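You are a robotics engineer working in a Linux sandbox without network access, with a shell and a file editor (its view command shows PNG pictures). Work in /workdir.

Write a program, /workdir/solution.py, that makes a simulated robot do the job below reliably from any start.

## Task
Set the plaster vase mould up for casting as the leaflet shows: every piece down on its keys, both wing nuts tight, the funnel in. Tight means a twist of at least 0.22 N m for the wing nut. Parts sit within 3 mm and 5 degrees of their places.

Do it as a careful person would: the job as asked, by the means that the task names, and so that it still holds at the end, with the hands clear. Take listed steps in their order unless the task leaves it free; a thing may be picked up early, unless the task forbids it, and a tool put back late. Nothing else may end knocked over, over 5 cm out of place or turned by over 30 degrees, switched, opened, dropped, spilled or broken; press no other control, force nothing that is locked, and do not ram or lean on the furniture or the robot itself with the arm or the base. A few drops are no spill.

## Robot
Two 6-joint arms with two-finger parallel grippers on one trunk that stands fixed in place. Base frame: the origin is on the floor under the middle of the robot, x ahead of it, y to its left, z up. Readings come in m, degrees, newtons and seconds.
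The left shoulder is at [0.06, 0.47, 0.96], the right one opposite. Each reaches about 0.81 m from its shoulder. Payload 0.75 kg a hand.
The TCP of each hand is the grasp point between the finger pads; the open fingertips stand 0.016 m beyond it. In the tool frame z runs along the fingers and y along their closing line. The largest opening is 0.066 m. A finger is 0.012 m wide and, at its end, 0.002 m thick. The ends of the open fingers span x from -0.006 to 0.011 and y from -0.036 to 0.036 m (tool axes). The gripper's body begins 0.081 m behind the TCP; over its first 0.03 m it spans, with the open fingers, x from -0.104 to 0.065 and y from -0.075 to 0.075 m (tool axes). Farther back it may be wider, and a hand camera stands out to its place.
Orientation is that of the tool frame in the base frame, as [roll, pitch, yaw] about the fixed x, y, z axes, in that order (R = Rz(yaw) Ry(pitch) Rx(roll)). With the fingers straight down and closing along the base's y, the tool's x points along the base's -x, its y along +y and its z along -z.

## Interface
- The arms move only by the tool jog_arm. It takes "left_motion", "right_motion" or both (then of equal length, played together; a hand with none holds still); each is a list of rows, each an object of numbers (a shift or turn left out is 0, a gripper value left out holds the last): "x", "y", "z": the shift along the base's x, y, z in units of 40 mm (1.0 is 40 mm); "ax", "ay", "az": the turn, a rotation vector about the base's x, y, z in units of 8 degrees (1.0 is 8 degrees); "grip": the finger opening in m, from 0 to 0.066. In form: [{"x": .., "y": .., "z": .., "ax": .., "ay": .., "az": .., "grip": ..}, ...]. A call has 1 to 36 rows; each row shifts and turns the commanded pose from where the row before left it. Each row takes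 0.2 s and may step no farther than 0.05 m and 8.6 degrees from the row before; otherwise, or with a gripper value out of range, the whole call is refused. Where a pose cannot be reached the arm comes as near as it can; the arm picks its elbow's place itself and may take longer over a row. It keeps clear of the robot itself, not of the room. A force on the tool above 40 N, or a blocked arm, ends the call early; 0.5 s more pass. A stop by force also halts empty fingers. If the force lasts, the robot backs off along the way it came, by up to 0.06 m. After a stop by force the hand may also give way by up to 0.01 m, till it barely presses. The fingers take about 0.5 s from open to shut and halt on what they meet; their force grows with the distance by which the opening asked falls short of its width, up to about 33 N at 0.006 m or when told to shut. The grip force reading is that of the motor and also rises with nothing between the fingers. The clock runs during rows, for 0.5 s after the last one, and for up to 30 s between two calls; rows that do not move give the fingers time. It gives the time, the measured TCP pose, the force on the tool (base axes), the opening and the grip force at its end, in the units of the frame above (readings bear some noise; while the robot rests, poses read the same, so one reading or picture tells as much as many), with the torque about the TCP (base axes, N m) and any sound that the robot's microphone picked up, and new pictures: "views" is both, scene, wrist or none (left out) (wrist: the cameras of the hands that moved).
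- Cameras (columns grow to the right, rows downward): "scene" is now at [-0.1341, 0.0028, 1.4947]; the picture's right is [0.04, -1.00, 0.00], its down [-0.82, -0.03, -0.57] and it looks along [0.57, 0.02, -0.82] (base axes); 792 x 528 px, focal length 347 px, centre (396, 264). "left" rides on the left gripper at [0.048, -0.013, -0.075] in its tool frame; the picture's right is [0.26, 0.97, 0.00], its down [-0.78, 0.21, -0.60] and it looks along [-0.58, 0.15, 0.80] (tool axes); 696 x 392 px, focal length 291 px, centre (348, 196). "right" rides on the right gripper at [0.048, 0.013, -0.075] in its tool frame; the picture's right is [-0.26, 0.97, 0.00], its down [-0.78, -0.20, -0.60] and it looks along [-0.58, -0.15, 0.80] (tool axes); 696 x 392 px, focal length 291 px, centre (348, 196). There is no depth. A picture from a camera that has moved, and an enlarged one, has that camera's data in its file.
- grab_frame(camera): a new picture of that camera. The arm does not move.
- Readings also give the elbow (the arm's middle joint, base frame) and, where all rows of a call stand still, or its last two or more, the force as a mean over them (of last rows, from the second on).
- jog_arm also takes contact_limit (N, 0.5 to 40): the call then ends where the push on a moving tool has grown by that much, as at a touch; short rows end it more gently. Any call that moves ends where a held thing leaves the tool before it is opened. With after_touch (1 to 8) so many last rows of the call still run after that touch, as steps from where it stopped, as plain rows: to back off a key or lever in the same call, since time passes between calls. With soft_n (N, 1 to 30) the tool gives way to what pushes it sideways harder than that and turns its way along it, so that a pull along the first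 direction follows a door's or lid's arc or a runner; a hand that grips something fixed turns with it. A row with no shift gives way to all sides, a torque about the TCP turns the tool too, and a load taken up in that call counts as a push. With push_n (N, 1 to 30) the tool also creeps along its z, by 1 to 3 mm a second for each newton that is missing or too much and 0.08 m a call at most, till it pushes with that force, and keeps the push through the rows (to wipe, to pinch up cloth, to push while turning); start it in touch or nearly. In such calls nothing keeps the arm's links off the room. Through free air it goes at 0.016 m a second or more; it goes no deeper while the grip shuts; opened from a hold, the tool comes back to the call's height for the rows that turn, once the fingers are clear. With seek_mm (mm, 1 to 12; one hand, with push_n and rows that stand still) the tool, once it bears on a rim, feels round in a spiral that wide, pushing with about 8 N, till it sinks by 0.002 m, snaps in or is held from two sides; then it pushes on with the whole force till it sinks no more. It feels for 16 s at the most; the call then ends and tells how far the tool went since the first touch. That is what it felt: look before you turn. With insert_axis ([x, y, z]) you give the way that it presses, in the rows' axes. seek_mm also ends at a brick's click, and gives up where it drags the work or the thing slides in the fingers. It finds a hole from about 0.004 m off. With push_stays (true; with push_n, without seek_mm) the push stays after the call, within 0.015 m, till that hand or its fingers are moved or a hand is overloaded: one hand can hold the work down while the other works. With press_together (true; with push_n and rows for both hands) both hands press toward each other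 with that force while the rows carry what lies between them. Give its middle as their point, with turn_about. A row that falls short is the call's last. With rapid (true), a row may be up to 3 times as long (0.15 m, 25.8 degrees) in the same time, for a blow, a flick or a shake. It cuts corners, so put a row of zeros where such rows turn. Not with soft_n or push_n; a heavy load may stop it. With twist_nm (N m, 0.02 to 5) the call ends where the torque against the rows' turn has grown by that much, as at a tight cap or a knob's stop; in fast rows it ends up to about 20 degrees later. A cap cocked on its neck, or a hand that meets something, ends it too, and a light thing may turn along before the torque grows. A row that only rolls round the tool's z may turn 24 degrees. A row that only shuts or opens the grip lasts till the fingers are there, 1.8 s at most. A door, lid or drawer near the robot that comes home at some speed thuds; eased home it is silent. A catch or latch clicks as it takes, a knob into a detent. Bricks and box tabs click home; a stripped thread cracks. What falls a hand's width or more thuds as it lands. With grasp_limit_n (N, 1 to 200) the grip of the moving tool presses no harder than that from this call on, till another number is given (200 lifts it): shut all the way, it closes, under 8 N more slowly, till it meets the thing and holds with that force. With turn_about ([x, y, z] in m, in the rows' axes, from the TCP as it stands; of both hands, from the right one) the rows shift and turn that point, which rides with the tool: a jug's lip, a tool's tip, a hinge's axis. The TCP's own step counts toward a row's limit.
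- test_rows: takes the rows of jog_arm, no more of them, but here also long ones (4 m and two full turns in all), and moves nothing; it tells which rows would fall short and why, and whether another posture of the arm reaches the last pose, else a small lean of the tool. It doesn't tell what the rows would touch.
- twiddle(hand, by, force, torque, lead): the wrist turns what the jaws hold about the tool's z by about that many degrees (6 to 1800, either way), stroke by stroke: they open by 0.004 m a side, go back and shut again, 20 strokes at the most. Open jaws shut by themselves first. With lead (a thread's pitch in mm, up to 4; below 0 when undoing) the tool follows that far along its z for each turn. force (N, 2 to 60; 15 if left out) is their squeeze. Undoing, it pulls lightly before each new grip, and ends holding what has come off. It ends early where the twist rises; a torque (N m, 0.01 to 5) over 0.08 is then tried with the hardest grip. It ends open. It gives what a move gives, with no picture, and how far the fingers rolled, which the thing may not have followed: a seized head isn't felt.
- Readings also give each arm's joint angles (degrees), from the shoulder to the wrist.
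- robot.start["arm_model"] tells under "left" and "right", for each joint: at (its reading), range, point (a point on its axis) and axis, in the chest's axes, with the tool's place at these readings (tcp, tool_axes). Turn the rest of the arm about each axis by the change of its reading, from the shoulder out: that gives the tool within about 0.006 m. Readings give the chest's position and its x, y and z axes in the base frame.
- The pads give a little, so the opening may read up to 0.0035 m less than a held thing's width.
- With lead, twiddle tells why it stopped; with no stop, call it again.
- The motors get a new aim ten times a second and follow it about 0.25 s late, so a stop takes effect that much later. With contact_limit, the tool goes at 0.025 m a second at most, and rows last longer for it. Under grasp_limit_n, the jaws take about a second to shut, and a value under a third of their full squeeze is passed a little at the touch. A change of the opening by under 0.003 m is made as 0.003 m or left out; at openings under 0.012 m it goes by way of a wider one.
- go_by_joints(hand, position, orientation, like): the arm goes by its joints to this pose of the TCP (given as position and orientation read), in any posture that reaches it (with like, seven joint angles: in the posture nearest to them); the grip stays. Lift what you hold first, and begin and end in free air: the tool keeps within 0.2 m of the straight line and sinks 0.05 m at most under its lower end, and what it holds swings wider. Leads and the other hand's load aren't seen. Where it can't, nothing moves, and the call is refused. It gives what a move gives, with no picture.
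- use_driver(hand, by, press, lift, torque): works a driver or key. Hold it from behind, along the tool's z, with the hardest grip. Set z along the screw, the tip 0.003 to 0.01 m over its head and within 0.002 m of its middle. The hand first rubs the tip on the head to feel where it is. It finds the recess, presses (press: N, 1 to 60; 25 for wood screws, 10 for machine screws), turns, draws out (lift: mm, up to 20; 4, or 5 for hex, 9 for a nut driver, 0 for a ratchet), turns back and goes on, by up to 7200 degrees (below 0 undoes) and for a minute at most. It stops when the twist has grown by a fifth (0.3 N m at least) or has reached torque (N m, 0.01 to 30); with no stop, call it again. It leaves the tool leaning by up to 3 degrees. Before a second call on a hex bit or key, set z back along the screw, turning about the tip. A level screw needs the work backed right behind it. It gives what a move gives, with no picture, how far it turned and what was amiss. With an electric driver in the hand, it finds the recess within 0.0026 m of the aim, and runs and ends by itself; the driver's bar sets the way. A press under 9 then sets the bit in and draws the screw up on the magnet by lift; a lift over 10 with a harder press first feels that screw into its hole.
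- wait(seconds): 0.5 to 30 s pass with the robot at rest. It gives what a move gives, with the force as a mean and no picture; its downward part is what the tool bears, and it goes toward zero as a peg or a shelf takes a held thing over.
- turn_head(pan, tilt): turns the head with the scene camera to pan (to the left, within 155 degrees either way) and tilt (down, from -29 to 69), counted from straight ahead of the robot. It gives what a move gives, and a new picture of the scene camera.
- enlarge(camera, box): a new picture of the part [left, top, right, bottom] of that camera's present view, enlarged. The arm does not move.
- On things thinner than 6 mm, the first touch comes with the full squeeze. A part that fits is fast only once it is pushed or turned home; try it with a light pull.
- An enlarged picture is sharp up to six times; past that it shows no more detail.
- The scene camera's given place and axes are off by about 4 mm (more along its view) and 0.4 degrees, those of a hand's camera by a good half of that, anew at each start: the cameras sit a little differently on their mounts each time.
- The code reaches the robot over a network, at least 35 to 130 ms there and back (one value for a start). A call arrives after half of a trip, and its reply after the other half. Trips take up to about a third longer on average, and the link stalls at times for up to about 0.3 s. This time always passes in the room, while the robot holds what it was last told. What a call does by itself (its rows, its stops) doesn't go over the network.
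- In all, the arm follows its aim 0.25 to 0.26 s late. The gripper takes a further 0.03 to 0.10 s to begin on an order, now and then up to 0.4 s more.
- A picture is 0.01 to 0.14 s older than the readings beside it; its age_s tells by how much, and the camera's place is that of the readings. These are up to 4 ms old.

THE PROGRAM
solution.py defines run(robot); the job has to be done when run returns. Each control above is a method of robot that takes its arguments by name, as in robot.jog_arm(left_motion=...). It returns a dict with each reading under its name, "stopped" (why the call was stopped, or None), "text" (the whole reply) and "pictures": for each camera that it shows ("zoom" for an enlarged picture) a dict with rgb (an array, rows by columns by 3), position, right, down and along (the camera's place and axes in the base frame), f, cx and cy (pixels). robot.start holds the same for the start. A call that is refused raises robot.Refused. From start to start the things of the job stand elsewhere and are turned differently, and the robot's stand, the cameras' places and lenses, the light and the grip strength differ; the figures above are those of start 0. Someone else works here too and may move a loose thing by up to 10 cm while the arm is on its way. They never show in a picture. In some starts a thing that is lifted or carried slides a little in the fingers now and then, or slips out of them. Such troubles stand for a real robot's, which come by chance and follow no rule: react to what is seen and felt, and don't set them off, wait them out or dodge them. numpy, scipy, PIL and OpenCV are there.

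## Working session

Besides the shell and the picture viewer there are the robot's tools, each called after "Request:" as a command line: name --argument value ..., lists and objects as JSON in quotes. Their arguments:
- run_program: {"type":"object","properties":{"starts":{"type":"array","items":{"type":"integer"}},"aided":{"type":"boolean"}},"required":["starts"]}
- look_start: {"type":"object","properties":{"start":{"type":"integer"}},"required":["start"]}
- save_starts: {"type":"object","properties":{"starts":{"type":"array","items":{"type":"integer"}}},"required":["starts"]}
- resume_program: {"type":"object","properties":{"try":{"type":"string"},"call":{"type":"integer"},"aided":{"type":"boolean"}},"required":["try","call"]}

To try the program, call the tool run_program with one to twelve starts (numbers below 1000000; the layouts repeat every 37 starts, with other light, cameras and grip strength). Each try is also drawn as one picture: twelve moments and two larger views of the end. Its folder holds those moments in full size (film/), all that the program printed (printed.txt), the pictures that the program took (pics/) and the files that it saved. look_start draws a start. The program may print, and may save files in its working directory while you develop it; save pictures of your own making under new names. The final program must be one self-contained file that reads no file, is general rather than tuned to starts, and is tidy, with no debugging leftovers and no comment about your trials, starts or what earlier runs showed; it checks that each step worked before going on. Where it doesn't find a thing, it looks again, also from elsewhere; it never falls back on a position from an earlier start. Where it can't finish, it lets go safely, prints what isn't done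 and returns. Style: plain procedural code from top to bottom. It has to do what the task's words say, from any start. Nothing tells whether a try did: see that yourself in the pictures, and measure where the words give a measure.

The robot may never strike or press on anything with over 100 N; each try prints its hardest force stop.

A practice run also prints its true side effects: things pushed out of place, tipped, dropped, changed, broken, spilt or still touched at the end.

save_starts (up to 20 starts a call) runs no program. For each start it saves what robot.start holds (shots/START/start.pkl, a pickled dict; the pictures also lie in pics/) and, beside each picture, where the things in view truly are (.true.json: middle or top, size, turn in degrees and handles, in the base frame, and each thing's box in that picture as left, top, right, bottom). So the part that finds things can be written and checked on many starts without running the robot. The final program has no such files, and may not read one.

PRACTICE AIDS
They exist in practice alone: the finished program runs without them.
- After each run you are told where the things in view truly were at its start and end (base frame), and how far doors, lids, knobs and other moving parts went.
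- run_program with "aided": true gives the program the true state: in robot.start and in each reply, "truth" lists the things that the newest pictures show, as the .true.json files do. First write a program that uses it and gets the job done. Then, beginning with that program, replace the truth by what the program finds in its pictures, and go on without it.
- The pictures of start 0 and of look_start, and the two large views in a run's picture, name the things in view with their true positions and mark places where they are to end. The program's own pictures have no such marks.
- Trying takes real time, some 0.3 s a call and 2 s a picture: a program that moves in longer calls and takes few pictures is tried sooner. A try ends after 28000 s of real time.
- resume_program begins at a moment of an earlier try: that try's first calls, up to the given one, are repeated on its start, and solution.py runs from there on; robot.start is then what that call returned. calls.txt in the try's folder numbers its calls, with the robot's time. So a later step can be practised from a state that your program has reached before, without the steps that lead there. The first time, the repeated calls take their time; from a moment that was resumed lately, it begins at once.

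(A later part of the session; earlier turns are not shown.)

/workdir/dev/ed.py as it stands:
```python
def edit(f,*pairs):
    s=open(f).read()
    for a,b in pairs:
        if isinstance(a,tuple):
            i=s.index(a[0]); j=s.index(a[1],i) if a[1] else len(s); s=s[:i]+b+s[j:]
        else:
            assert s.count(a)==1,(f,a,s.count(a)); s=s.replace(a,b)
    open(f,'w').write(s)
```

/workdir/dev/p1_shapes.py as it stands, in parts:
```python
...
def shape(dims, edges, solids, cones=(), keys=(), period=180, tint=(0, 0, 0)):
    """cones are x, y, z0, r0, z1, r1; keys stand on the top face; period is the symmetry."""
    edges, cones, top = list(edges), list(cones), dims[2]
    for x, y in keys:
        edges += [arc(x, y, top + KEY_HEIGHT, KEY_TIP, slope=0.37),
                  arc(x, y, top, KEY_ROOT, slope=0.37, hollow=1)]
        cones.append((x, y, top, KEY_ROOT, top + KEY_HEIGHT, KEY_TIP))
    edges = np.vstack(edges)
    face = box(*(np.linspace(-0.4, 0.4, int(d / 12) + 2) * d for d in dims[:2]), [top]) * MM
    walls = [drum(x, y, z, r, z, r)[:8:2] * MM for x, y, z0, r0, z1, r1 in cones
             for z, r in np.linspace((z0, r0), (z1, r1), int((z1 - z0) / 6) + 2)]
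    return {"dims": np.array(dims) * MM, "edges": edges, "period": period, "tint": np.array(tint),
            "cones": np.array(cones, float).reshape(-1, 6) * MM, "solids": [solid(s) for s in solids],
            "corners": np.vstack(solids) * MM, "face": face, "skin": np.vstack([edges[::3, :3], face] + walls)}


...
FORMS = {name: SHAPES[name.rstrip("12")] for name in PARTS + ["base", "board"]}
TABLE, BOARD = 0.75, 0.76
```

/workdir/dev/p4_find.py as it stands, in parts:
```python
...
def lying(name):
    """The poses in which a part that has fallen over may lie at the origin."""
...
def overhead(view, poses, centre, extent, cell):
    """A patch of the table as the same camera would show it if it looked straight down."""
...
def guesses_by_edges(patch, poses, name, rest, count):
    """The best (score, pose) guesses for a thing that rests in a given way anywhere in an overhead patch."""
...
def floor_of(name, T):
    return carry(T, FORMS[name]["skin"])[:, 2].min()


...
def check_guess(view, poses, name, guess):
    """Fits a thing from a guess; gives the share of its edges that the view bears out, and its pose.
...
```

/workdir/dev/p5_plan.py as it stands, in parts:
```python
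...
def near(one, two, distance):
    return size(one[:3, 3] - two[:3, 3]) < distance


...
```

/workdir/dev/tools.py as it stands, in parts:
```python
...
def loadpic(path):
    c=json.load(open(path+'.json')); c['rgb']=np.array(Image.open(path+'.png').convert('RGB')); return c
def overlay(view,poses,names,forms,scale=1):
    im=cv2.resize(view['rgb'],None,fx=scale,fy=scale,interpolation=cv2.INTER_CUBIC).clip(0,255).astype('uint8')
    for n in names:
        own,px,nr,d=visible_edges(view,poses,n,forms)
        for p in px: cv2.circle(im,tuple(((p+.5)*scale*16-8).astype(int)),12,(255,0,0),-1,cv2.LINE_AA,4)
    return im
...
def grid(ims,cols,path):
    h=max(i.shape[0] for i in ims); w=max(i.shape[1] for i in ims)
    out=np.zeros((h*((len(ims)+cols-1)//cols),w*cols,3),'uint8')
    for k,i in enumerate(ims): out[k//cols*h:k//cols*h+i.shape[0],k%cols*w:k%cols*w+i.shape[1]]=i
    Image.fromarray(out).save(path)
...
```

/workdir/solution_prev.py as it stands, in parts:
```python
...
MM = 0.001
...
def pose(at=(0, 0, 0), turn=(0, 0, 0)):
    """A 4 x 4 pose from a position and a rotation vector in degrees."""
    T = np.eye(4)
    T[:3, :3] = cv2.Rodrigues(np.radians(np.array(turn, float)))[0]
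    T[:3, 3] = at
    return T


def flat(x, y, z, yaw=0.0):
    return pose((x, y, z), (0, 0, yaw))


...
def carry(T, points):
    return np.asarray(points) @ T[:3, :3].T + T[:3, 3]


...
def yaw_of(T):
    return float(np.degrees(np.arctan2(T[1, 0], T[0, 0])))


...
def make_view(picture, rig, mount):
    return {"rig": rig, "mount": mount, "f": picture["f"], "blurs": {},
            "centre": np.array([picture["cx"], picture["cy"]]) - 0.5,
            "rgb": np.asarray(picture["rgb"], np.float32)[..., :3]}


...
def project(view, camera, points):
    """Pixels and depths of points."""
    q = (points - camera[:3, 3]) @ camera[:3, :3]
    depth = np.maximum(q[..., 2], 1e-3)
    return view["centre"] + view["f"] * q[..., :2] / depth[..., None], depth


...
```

```bash
cd /workdir/dev; cat > /tmp/n141.py <<'E'
exec(open('/workdir/dev/tools.py').read())
import os
d='/workdir/runs/034_start141/'
print(open(d+'dbg.txt').read().count('TRUTH nut'), [l for l in open(d+'dbg.txt') if 'TRUTH nut' in l][:4])
st=pickle.load(open(sorted(glob.glob(d+'state_*.pkl'),key=lambda f:int(f[:-4].split('_')[-1]))[1],'rb'))
P0=np.array([.545,-.329,.769]); rows=[]
for f in sorted(glob.glob(d+'pics/*.json')):
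    if 'true' in f: continue
    c=json.load(open(f)); n=int(os.path.basename(f).split('_')[0])
    q=np.array([c['right'],c['down'],c['along']])@(P0-c['position'])
    if q[2]>0 and n>70:
        u,v=c['cx']+c['f']*q[0]/q[2],c['cy']+c['f']*q[1]/q[2]
        if 20<u<2*c['cx']-20 and 20<v<2*c['cy']-20: rows.append((round(float(c['f']/q[2]/1000),2),os.path.basename(f)[:-5],round(u),round(v)))
print(rows[:14]); print(sorted(rows,reverse=True)[:8])
ims=[]
for r in rows[:4]+sorted(rows,reverse=True)[:2]:
    im=np.array(Image.open(d+'pics/'+r[1]+'.png').convert('RGB')); k=int(50*r[0]); u,v=r[2:]
    ims.append(cv2.resize(im[max(0,v-k):v+k,max(0,u-k):u+k],(480,480),interpolation=cv2.INTER_CUBIC))
for o in ('o008','o009'):
    ims.append(cv2.resize(np.array(Image.open(glob.glob('/workdir/runs/034_start104/'+o+'*')[0]))[:, 100:600],(480,380)))
ims.append(cv2.resize(np.array(Image.open(glob.glob(d+'o012*')[0]))[:392, 100:600],(480,380)))
grid(ims,3,'/tmp/a.png')
E
python3 /tmp/n141.py
```

```text
27 ['  TRUTH nut [0.252, -0.196, 0.757] [0.743, 0.772] -103.0 belief off [ 0.  7. 25.]\n', '  TRUTH nut [0.252, -0.196, 0.757] [0.743, 0.772] -103.0 belief off [ 1.  6. 25.]\n', '  TRUTH nut [0.545, -0.329, 0.769] [0.756, 0.782] -1.0 belief off [-206.  212.    4.]\n', '  TRUTH nut [0.545, -0.329, 0.769] [0.756, 0.782] -1.0 belief off [-206.  212.    4.]\n']
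[(2.55, '087_right', 333, 172), (2.62, '091_right', 345, 165), (3.0, '094_right', 340, 161), (1.28, '103_zoom', 1251, 164), (0.52, '111_left', 223, 332), (0.71, '120_right', 375, 231), (0.67, '125_right', 238, 253), (1.28, '158_zoom', 1251, 164), (0.52, '165_left', 229, 326), (0.71, '175_right', 375, 233), (0.64, '193_left', 385, 255), (0.81, '197_left', 386, 351), (0.82, '204_left', 381, 357), (1.28, '213_zoom', 1251, 164)]
[(3.0, '094_right', 340, 161), (2.93, '670_right', 338, 99), (2.74, '667_right', 305, 79), (2.62, '091_right', 345, 165), (2.55, '087_right', 333, 172), (1.3, '440_right', 296, 257), (1.28, '790_zoom', 1251, 164), (1.28, '786_zoom', 1251, 164)]Traceback (most recent call last):
  File "/tmp/n141.py", line 18, in <module>
    ims.append(cv2.resize(im[max(0,v-k):v+k,max(0,u-k):u+k],(480,480),interpolation=cv2.INTER_CUBIC))
               ~~~~~~~~~~^^^^^^^^^^^^^^^^^^^^^^^^^^^^^^^^^^^^^^^^^^^^^^^^^^^^^^^^^^^^^^^^^^^^^^^^^^^
cv2.error: OpenCV(4.12.0) /io/opencv/modules/imgproc/src/resize.cpp:4208: error: (-215:Assertion failed) !ssize.empty() in function 'resize'
```

View /tmp/a.png

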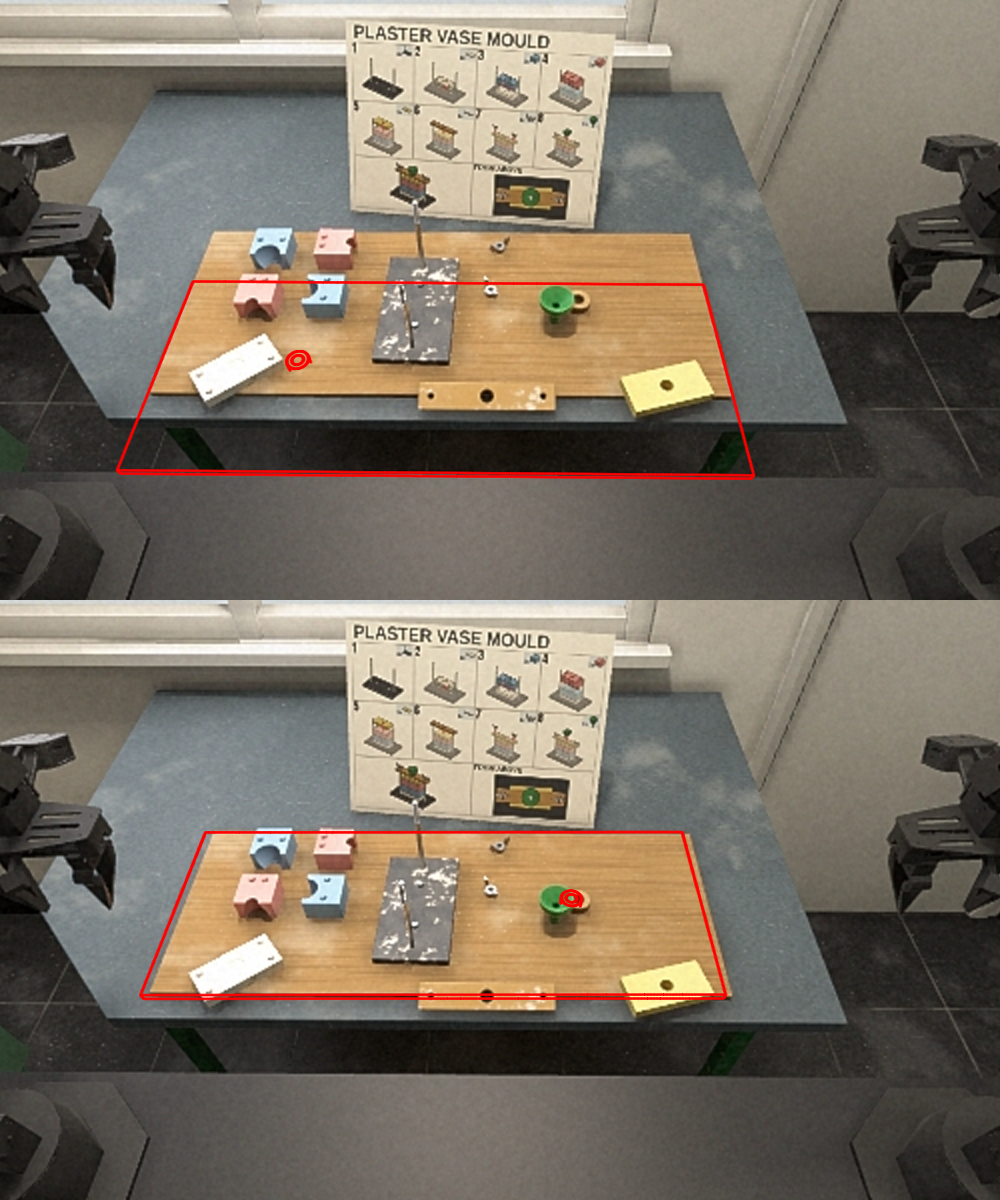

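```bash
cd /workdir/dev; sed -i "s/20<u<2\*c\['cx'\]-20 and 20<v<2\*c\['cy'\]-20/20<u<676 and 20<v<(500 if 'zoom' in f else 372)/; s/rows\[:4\]+sorted(rows,reverse=True)\[:2\]/rows[1:5]+sorted(rows,reverse=True)[1:3]/" /tmp/n141.py; python3 /tmp/n141.py; ls ../runs/034_start141/pics | sed -n 1,12p; grep -h -A8 '"wing nut"' ../runs/034_start141/pics/104_zoom.true.json 2>/dev/null | head -30
```

```text
27 ['  TRUTH nut [0.252, -0.196, 0.757] [0.743, 0.772] -103.0 belief off [ 0.  7. 25.]\n', '  TRUTH nut [0.252, -0.196, 0.757] [0.743, 0.772] -103.0 belief off [ 1.  6. 25.]\n', '  TRUTH nut [0.545, -0.329, 0.769] [0.756, 0.782] -1.0 belief off [-206.  212.    4.]\n', '  TRUTH nut [0.545, -0.329, 0.769] [0.756, 0.782] -1.0 belief off [-206.  212.    4.]\n']
[(2.55, '087_right', 333, 172), (2.21, '088_zoom', 403, 266), (2.62, '091_right', 345, 165), (2.21, '092_zoom', 409, 272), (3.0, '094_right', 340, 161), (2.21, '095_zoom', 421, 248), (1.29, '106_zoom', 395, 158), (0.52, '111_left', 223, 332), (0.71, '120_right', 375, 231), (0.67, '125_right', 238, 253), (1.29, '160_zoom', 395, 158), (0.52, '165_left', 229, 326), (0.71, '175_right', 375, 233), (0.64, '193_left', 385, 255)]
[(3.0, '094_right', 340, 161), (2.93, '670_right', 338, 99), (2.74, '667_right', 305, 79), (2.62, '091_right', 345, 165), (2.55, '087_right', 333, 172), (2.21, '095_zoom', 421, 248), (2.21, '092_zoom', 409, 272), (2.21, '088_zoom', 403, 266)]
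000_left.json
000_left.png
000_right.json
000_right.png
000_scene.json
000_scene.png
007_scene.json
007_scene.png
008_zoom.json
008_zoom.png
009_zoom.json
009_zoom.png
```

View /tmp/a.png

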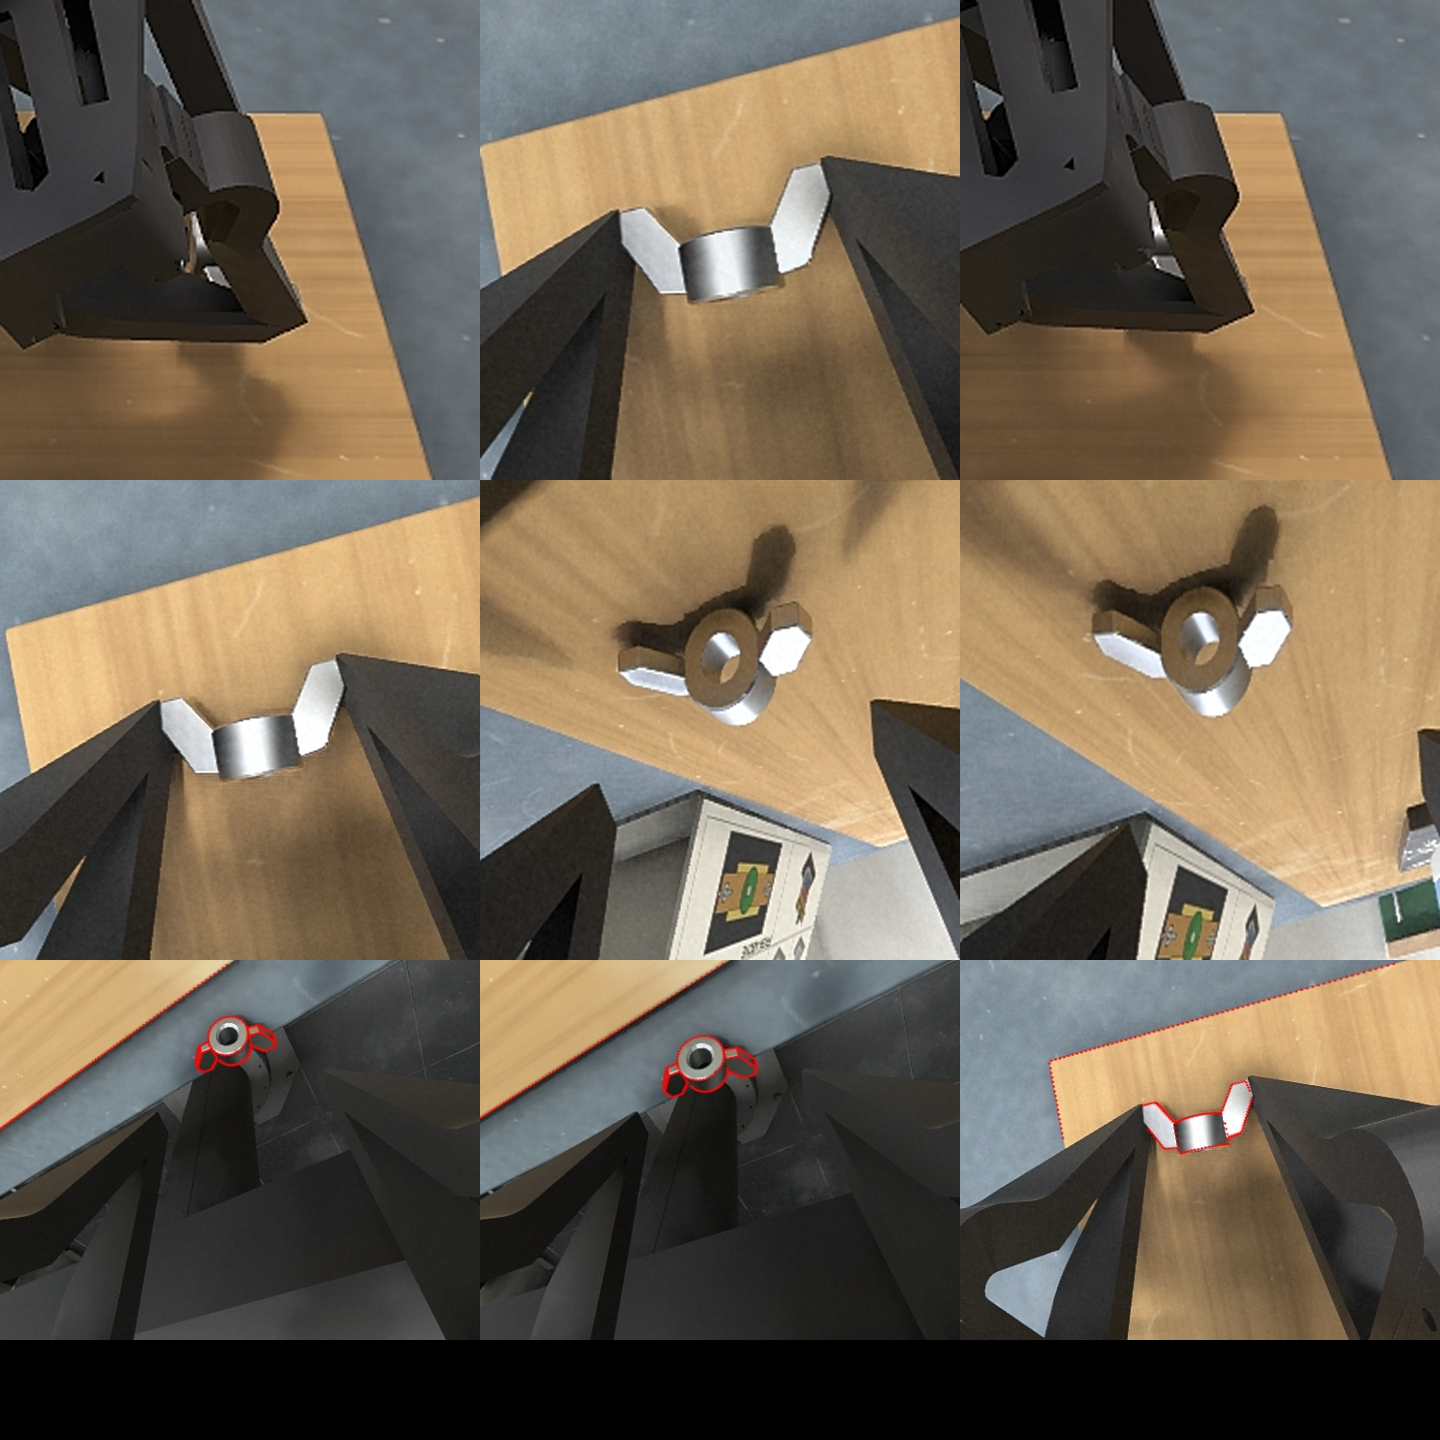

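```bash
cd /workdir/dev; sed -n 660,760p ../runs/034_start141/dbg.txt | grep -v "search nut2 0\.[0-7]" | cut -c1-200; grep -n "STOPPED" ../runs/034_start104/dbg.txt | cut -c1-200; grep -n "skin" p*.py | cut -c1-170
```

```text
      [o118]
   sight 0.81 [3.8 9.  0.4] [ 2.1  0.3 -0.3] off [ 1.2 -0.1  0.5] [-0.   0.  -0.4] 
   settle 1.3 [1.2 0.3 1.4] [ 0.2 -0.2  1.3]
   settle 1.0 [-0.6 -0.4 -1.5] [-0.1  0.1 -0.1]
  STROKE h 1.0 seen 1.6 w 0.0168 0.0168 turn 67 q6 47.0 idle 0.03 M [0.02] [([0.432, 0.093, 0.903], 3.0)]
   thing [ 0.1 -0.2  0.2] [-0.7 -0.3  0.3] nut1:0.96/230 base:0.88/96 foot:1.00/33 blue2:1.00/21 pink2:1.00/28 top:0.98/54 bar:0.92/181
      [o119]
   sight 0.92 [2.8 8.4 0.3] [ 1.8  0.3 -0.1] off [-1.  -0.6 -0.1] [-0.2  0.   0.1] 
   settle 0.1 [-0.1  0.   0.1] [0.4 0.5 0.2]
  firm top:1.00[-0.6 -0.1] bar:0.93[-1.2 -0.8]
  mould nut1 0.91 1 [-0.2  0.4  0.5] [  0.3  -0.3 -86.4]
      [o120]
      [o121]
   sight 0.94 [-1.8  9.1  0.5] [1.8 0.6 1.2] off [-0.8 -1.7 -0.4] [ 0.1 -0.1  0.2] 
      [o122]
   sight 0.95 [-2.4 11.   0.9] [1.6 0.8 1.1] off [-0.8  0.6  0.6] [-0.1  0.1 -0. ] 
  search nut2 0.81 (array([0.652, 0.09 , 0.768]), 94)
      [o123]
   sight 0.92 [-0.8 11.  -0.3] [ 1.8 -0.2  1.1] off [-1.2 -0.2 -0.8] [ 0.  -0.2  0.1] 
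  search nut2 0.9 (array([0.596, 0.017, 0.778]), -91)
CALL 592 ['nut2'] missing [] 1347.6
  TRUTH nut [0.545, -0.329, 0.769] [0.756, 0.782] -1.0 belief off [ 51. 346.  22.]
SETBACK 1 nut2 1347.6
  gone nut2 0.54
  firm top:1.00[-0.6 -0.1] bar:0.93[-1.2 -0.8]
  mould nut1 0.9 1 [-0.2  0.4  0.5] [  0.3  -0.2 -86.4]
      [o124]
      [o125]
   sight 0.94 [-1.6  9.5  0.5] [1.7 0.6 1.2] off [-0.6 -1.3 -0.4] [ 0.1 -0.   0.2] 
      [o126]
   sight 0.95 [-2.6 10.8  1.1] [1.6 0.8 1.1] off [-0.9  0.5  0.7] [-0.1  0.1 -0. ] 
      [o127]
   sight 0.91 [-0.1 10.6 -0.1] [1.8 0.  1.1] off [-0.5 -0.5 -0.6] [-0.   0.   0.1] 
  search nut2 0.86 (array([0.594, 0.01 , 0.778]), -90)
      [o128]
   sight 0.95 [-0.1 10.8  1.4] [1.5 0.7 1. ] off [1.  0.1 0.7] [-0.1  0.   0. ] 
      [o129]
   sight 0.93 [-3.9  6.6 -0.3] [ 0.3  0.6 -1.5] off [-1.4  0.3 -2.7] [-0.1 -0.6 -0.2] 
  search nut2 0.89 (array([ 0.537, -0.311,  0.769]), -2)
CALL 610 ['nut2'] missing [] 1419.8
  TRUTH nut [0.545, -0.329, 0.769] [0.756, 0.782] -1.0 belief off [-8. 18. 13.]
SEAT nut2 right 6.1 1419.8
   thing [8.2 1.  0. ] [-0.  0. -9.] nut2:0.63/271 funnel:0.62/16 board:0.93/390
      [o130]
   sight 0.61 [-2.4  4.3  5. ] [ 2.6 -1.1  1.8] off [-3.8 -3.1 -0.3] [ 1.4 -2.2  2.6] L
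   thing [-1.7 -0.6  0. ] [-0.  -0.  12.9] nut2:0.67/273 funnel:0.21/24 board:0.82/345
      [o131]
SETBACK 2 nut2 1435.5
  gone nut2 0.67
  firm top:1.00[-0.6 -0.1] bar:0.93[-1.2 -0.8]
  mould nut1 0.91 1 [-0.1  0.4  0.4] [  0.3  -0.2 -86.4]
      [o132]
      [o133]
   sight 0.94 [-1.7  9.1  0.8] [1.8 0.7 1.2] off [-0.7 -1.7 -0.2] [ 0.1 -0.   0.3] 
      [o134]
   sight 0.95 [-2.4 10.9  1. ] [1.6 0.8 1.1] off [-0.7  0.6  0.6] [-0.1  0.1 -0. ] 
      [o135]
   sight 0.93 [-0.7 10.8  0.1] [ 1.8 -0.2  1.1] off [-1.2 -0.3 -0.4] [-0.  -0.2  0.1] 
  search nut2 0.9 (array([0.595, 0.009, 0.778]), -91)
CALL 632 ['nut2'] missing [] 1489.2
  TRUTH nut [0.545, -0.329, 0.769] [0.756, 0.782] -1.0 belief off [ 50. 338.  22.]
SETBACK 3 nut2 1489.2
  gone nut2 0.63
  firm top:1.00[-0.6 -0.1] bar:0.93[-1.2 -0.8]
62:STOPPED 177.2 stopped in row 1 (right hand): the force on the tool passed its limit at 61 N (the readings are from after the stop); the commanded pose is now the measured one []
211:STOPPED 518.3 stopped in row 5 (left hand): the held thing left the tool; the commanded pose is now the measured one []
266:STOPPED 612.8 stopped in row 9 (left hand): the held thing left the tool; the commanded pose is now the measured one []
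530:STOPPED 1055.4 stopped in row 3 (left hand): the force on the tool passed its limit at 40 N (the readings are from after the stop); the commanded pose is now the measured one []
p1_shapes.py:64:            "corners": np.vstack(solids) * MM, "face": face, "skin": np.vstack([edges[::3, :3], face] + walls)}
p4_find.py:21:        points = carry(pose(turn=turn), FORMS[name]["skin"])
p4_find.py:77:    return carry(T, FORMS[name]["skin"])[:, 2].min()
p5_plan.py:52:    points = np.vstack([carry(raised(T, -drop), FORMS[name]["skin"] * ((1.25, 1.25, 1.1) if name == "funnel" else 1))
```

```bash
cd /workdir/dev; sed -n 495,560p ../runs/034_start104/dbg.txt | cut -c1-190
```

```text
      [o085]
   sight 0.89 [ 4.4 -6.2  0.3] [1.4 0.2 0.4] off [-0.7 -0.9 -0.4] [-0.4 -0.2 -0.2] L
   thing [-0.1  0.1  1.2] [ 0.2  0.3 -0.3] nut1:0.88/272 base:1.00/29 top:0.95/39 bar:0.75/114
      [o086]
   sight 0.84 [ 5.1 -6.1  1.1] [1.2 0.8 0.3] off [0.8 0.1 0.8] [-0.2  0.6 -0.1] 
   settle 33.3 [ -1.6  -0.7 -47.6] [ 0.2 -0.5 -0.1]
   settle 1.9 [ 0.5 -1.5  2.7] [-0.3 -0.2 -0. ]
   settle 1.1 [-0.4 -0.9  1.5] [-0.2 -0.  -0.1]
   thing [ 0.1 -0.1  0.1] [ 0.3 -1.4 -0.6] nut1:0.92/260 base:1.00/33 top:1.00/27 bar:0.95/97
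      [o087]
   sight 0.88 [ 4.6 -6.2  0.9] [1.7 0.3 0.1] off [-0.5 -0.1 -0.2] [ 0.4 -0.5 -0.2] 
   settle 1.0 [ 0.4 -0.9  1.1] [-0.6  0.6 -0.5]
  STROKE h 7.3 seen 7.4 w 0.0166 0.0166 turn 180 q6 -104.0 idle 0.05 M [0.02] [([0.428, 0.104, 0.909], 32.0)]
   thing [-0.  -0.1  0.4] [ 0.1  0.1 -0.3] nut1:0.93/250 base:1.00/35 pink2:0.60/5 top:0.93/29 bar:0.96/99
      [o088]
   sight 0.9 [ 5.9 -7.2  1.2] [ 1.7  0.3 -0.4] off [ 1.2 -0.9  0.3] [ 0.1  0.1 -0.5] 
   settle 2.2 [1.9 1.2 2.2] [-0.7  0.1  0.9]
   settle 1.0 [ 1.  -0.1  1.4] [-0.   0.1  0.2]
  STROKE h 6.6 seen 7.1 w 0.0166 0.0166 turn 179 q6 -104.0 idle 0.07 M [-0.02] [([0.426, 0.105, 0.908], -148.0)]
   thing [ 0.  -0.  -0.5] [-0.4 -0.4 -0.3] nut1:0.94/263 base:1.00/35 pink2:1.00/5 top:0.91/32 bar:0.95/101
      [o089]
   sight 0.91 [ 7.5 -8.3  0.7] [ 1.6 -0.2 -1. ] off [ 1.6 -1.1 -0.5] [-0.1 -0.5 -0.6] 
   settle 2.0 [0.8 1.8 0. ] [0.2 0.2 0.6]
   settle 0.9 [-0.9  0.2 -1.2] [ 0.3  0.  -0.1]
  STROKE h 6.0 seen 6.0 w 0.0166 0.0166 turn 179 q6 -103.0 idle 0.06 M [0.] [([0.426, 0.106, 0.907], 33.0)]
   thing [ 0.  -0.   0.3] [ 0.3  0.3 -0.5] nut1:0.93/267 base:1.00/52 blue2:1.00/4 pink2:0.83/6 top:0.88/32 bar:0.92/102
      [o090]
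   sight 0.9 [ 8.  -8.6  1.4] [ 1.7  0.2 -1.3] off [ 0.5 -0.4  0.7] [ 0.1  0.3 -0.3] 
   settle 2.6 [ 1.6  2.1 -2. ] [-0.2 -0.6  0.1]
   settle 0.7 [0.7 0.1 0.6] [-0.3 -0.2 -0. ]
  STROKE h 5.4 seen 5.7 w 0.0166 0.0166 turn 180 q6 -103.0 idle 0.06 M [-0.06] [([0.423, 0.108, 0.907], -146.0)]
   thing [-0.  -0.2 -0.2] [-0.1  0.1 -0.6] nut1:0.90/251 base:1.00/75 blue2:1.00/6 top:0.94/32 bar:0.93/113
      [o091]
   sight 0.87 [ 10.7 -10.3   0.9] [ 1.6  0.3 -2.3] off [ 2.8 -1.7 -0.5] [-0.1  0.1 -0.9] 
   settle 4.2 [3.  2.9 2.7] [-0.3 -0.3  1.2]
STOPPED 1055.4 stopped in row 3 (left hand): the force on the tool passed its limit at 40 N (the readings are from after the stop); the commanded pose is now the measured one []
SETBACK 4 nut1 1055.4
  firm top:1.00[ 0.7 -0.4] bar:0.93[-0.3  0.1]
  mould nut1 0.94 1 [0.1 0.4 4.4] [ -0.3  -0.6 121.1]
      [o092]
  search nut2 0.5 (array([ 0.508, -0.07 ,  0.76 ]), 146)
  search nut2 0.47 (array([0.465, 0.134, 0.769]), -5)
  search nut2 0.61 (array([ 0.478, -0.202,  0.778]), -108)
CALL 480 ['nut1'] missing ['nut2'] 1063.2
  TRUTH nut [0.616, 0.307, 0.01] [0.0, 0.02] 38.0 belief off [-189. -208.  896.]
   thing [-0.2  0.1  0.9] [0.3 1.  0.5] nut1:0.92/273 base:1.00/60 blue2:1.00/4 pink2:1.00/6 top:0.80/41 bar:0.68/115
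      [o093]
   sight 0.88 [ 4.6 -6.5  1.9] [1.6 0.3 0.3] off [-0.4 -0.8  1.2] [-0.1 -0.1 -0.3] L
   thing [-0.1  0.1  0.6] [-0.2  0.1 -0.3] nut1:0.91/272 base:1.00/29 top:0.92/36 bar:0.71/112
      [o094]
   sight 0.88 [ 4.5 -6.5  2.5] [1.7 0.2 0.1] off [-0.  -0.   0.6] [ 0.  -0.1 -0.2] 
   settle 28.6 [ -0.4  -2.6 -40.8] [-0.5  0.1  0.2]
   settle 1.2 [-0.2 -0.5 -1.7] [-0.1  0.2  0. ]
   settle 1.0 [-0.   1.   0.5] [0.3 0.2 0. ]
   thing [ 0.2 -0.1 -0.7] [ 0.2 -0.9 -0.4] nut1:0.92/266 base:1.00/62 pink2:0.83/6 top:0.96/28 bar:0.93/97
      [o095]
   sight 0.88 [ 4.5 -6.1  1.1] [1.7 0.3 0. ] off [-0.   0.4 -1.5] [ 0.   0.2 -0.1] 
   settle 1.4 [-0.1  0.4  1.9] [ 0.2 -0.1 -0.4]
   settle 0.4 [-0.2 -0.4  0.1] [-0.  -0.1 -0.2]
  STROKE h 4.8 seen 5.2 w 0.0166 0.0166 turn 180 q6 -102.0 idle 0.05 M [-0.01] [([0.423, 0.108, 0.906], 34.0)]
   thing [ 0.2 -0.1 -0. ] [ 0.3 -0.5 -0.2] nut1:0.94/266 base:1.00/64 blue2:0.75/4 pink2:0.86/7 top:0.90/30 bar:0.91/106
      [o096]
   sight 0.9 [ 4.6 -7.1  1.3] [ 1.7  0.2 -0.1] off [ 0.1 -0.9  0.3] [-0.  -0.1 -0.1] 
   settle 2.5 [ 1.5  2.  -0.5] [-0.2 -0.1  0.5]
   settle 0.8 [ 0.5 -0.2  1.1] [-0.2 -0.3  0.2]
  STROKE h 4.1 seen 4.6 w 0.0166 0.0166 turn 179 q6 -102.0 idle 0.05 M [-0.03] [([0.422, 0.109, 0.906], -145.0)]
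```

```bash
cd /workdir/dev; python3 - <<'E'
from ed import edit
edit('p1_shapes.py',
('''    return {"dims": np.array(dims) * MM, "edges": edges, "period": period, "tint": np.array(tint),
''','''    rims = np.vstack([edges[::3, :3]] + walls)
    return {"dims": np.array(dims) * MM, "edges": edges, "period": period, "tint": np.array(tint),
'''),
('''"face": face, "skin": np.vstack([edges[::3, :3], face] + walls)}''','''"face": face, "rims": rims, "skin": np.vstack([rims, face])}'''))
edit('p4_find.py',('''points = carry(pose(turn=turn), FORMS[name]["skin"])''','''points = carry(pose(turn=turn), FORMS[name]["rims"])'''),
('''return carry(T, FORMS[name]["skin"])[:, 2].min()''','''return carry(T, FORMS[name]["rims"])[:, 2].min()'''))
E
cat > /tmp/n141b.py <<'E'
exec(open('/workdir/dev/tools.py').read())
d='/workdir/runs/034_start141/'
st=pickle.load(open(sorted(glob.glob(d+'state_*.pkl'),key=lambda f:int(f[:-4].split('_')[-1]))[2],'rb')); P=st['poses']; print(P.keys())
for n in FORMS: 
    if n in P and n not in('board','base'): print(n,[round(floor_of(n,r)*1000,1) for r in lying(n)],[round(r[2,3]*1000,1) for r in lying(n)],end='; ')
print(); ims=[]
for pic in ('106_zoom','160_zoom'):
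    v=make_view(loadpic(d+'pics/'+pic),'head',np.eye(4)); patch=overhead(v,P,(.48,-.28),(.5,.5),.001)
    for roll in (-21,-16,-11,-6,0,6,11,16,21):
        rest=lying('nut2')[0]@flat(0,0,0,roll)
        sh,T=check_guess(v,P,'nut2',flat(.539,-.319,BOARD,0)@rest)
        g=guesses_by_edges(patch,P,'nut2',rest,16); rank=[k//2 for k,(val,U) in enumerate(g) if near(U,T,.008)][:1]
        print(pic,roll,round(sh,2),T[:3,3].round(3),round(yaw_of(T)),'rank',rank,[round(g[2*k][0],2) for k in rank+[0,15]])
        if roll in(-11,0,11):
            px=project(v,P['head'],T[:3,3])[0].astype(int); s=6; r=40
            ims.append(overlay(v,P|{'nut2':T},['nut2'],FORMS,s)[(px[1]-r)*s:(px[1]+r)*s,(px[0]-r)*s:(px[0]+r)*s])
ims[-1]=overlay(v,P,[],FORMS,s)[(px[1]-r)*s:(px[1]+r)*s,(px[0]-r)*s:(px[0]+r)*s]
grid(ims,3,'/tmp/a.png')
E
python3 /tmp/n141b.py
```

```text
dict_keys(['head', 'board', 'base', 'foot', 'blue1', 'blue2', 'pink1', 'pink2', 'top', 'funnel', 'bar', 'nut1', 'nut2'])
foot [] []; blue1 [np.float64(0.0), np.float64(0.0), np.float64(0.0), np.float64(0.0), np.float64(0.0)] [np.float64(28.0), np.float64(28.0), np.float64(28.0), np.float64(28.0), np.float64(41.6)]; blue2 [np.float64(0.0), np.float64(0.0), np.float64(0.0), np.float64(0.0), np.float64(0.0)] [np.float64(28.0), np.float64(28.0), np.float64(28.0), np.float64(28.0), np.float64(41.6)]; pink1 [np.float64(0.0), np.float64(0.0), np.float64(0.0), np.float64(0.0), np.float64(0.0)] [np.float64(28.0), np.float64(28.0), np.float64(28.0), np.float64(28.0), np.float64(39.5)]; pink2 [np.float64(0.0), np.float64(0.0), np.float64(0.0), np.float64(0.0), np.float64(0.0)] [np.float64(28.0), np.float64(28.0), np.float64(28.0), np.float64(28.0), np.float64(39.5)]; top [] []; bar [] []; nut1 [np.float64(0.0), np.float64(0.0)] [np.float64(9.0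), np.float64(13.8)]; nut2 [np.float64(0.0), np.float64(0.0)] [np.float64(9.0), np.float64(13.8)]; funnel [np.float64(0.0)] [np.float64(6.7)]; 
106_zoom -21 0.86 [ 0.54  -0.311  0.769] -3 rank [0] [0.43, 0.43, 0.32]
106_zoom -16 0.79 [ 0.541 -0.311  0.769] -2 rank [0] [0.4, 0.4, 0.32]
106_zoom -11 0.9 [ 0.542 -0.311  0.769] -1 rank [0] [0.41, 0.41, 0.28]
106_zoom -6 0.78 [ 0.541 -0.311  0.769] 0 rank [1] [0.32, 0.37, 0.28]
106_zoom 0 0.7 [ 0.54  -0.311  0.769] 0 rank [] [0.36, 0.28]
106_zoom 6 0.64 [ 0.539 -0.31   0.769] -1 rank [] [0.35, 0.28]
106_zoom 11 0.63 [ 0.539 -0.311  0.769] -2 rank [14] [0.27, 0.37, 0.27]
106_zoom 16 0.7 [ 0.54  -0.311  0.769] -1 rank [12] [0.32, 0.42, 0.31]
106_zoom 21 0.74 [ 0.54  -0.311  0.769] -2 rank [13] [0.33, 0.4, 0.32]
160_zoom -21 0.82 [ 0.54  -0.311  0.769] -3 rank [0] [0.43, 0.43, 0.33]
160_zoom -16 0.76 [ 0.542 -0.311  0.769] -2 rank [0] [0.4, 0.4, 0.33]
160_zoom -11 0.89 [ 0.542 -0.311  0.769] -1 rank [0] [0.41, 0.41, 0.29]
160_zoom -6 0.79 [ 0.541 -0.311  0.769] 0 rank [1] [0.32, 0.36, 0.29]
160_zoom 0 0.7 [ 0.54  -0.311  0.769] 0 rank [] [0.36, 0.29]
160_zoom 6 0.64 [ 0.539 -0.31   0.769] 0 rank [] [0.35, 0.28]
160_zoom 11 0.67 [ 0.539 -0.311  0.769] -1 rank [] [0.37, 0.27]
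160_zoom 16 0.72 [ 0.539 -0.311  0.769] 0 rank [13] [0.31, 0.42, 0.31]
160_zoom 21 0.74 [ 0.54  -0.311  0.769] -2 rank [] [0.4, 0.32]
```

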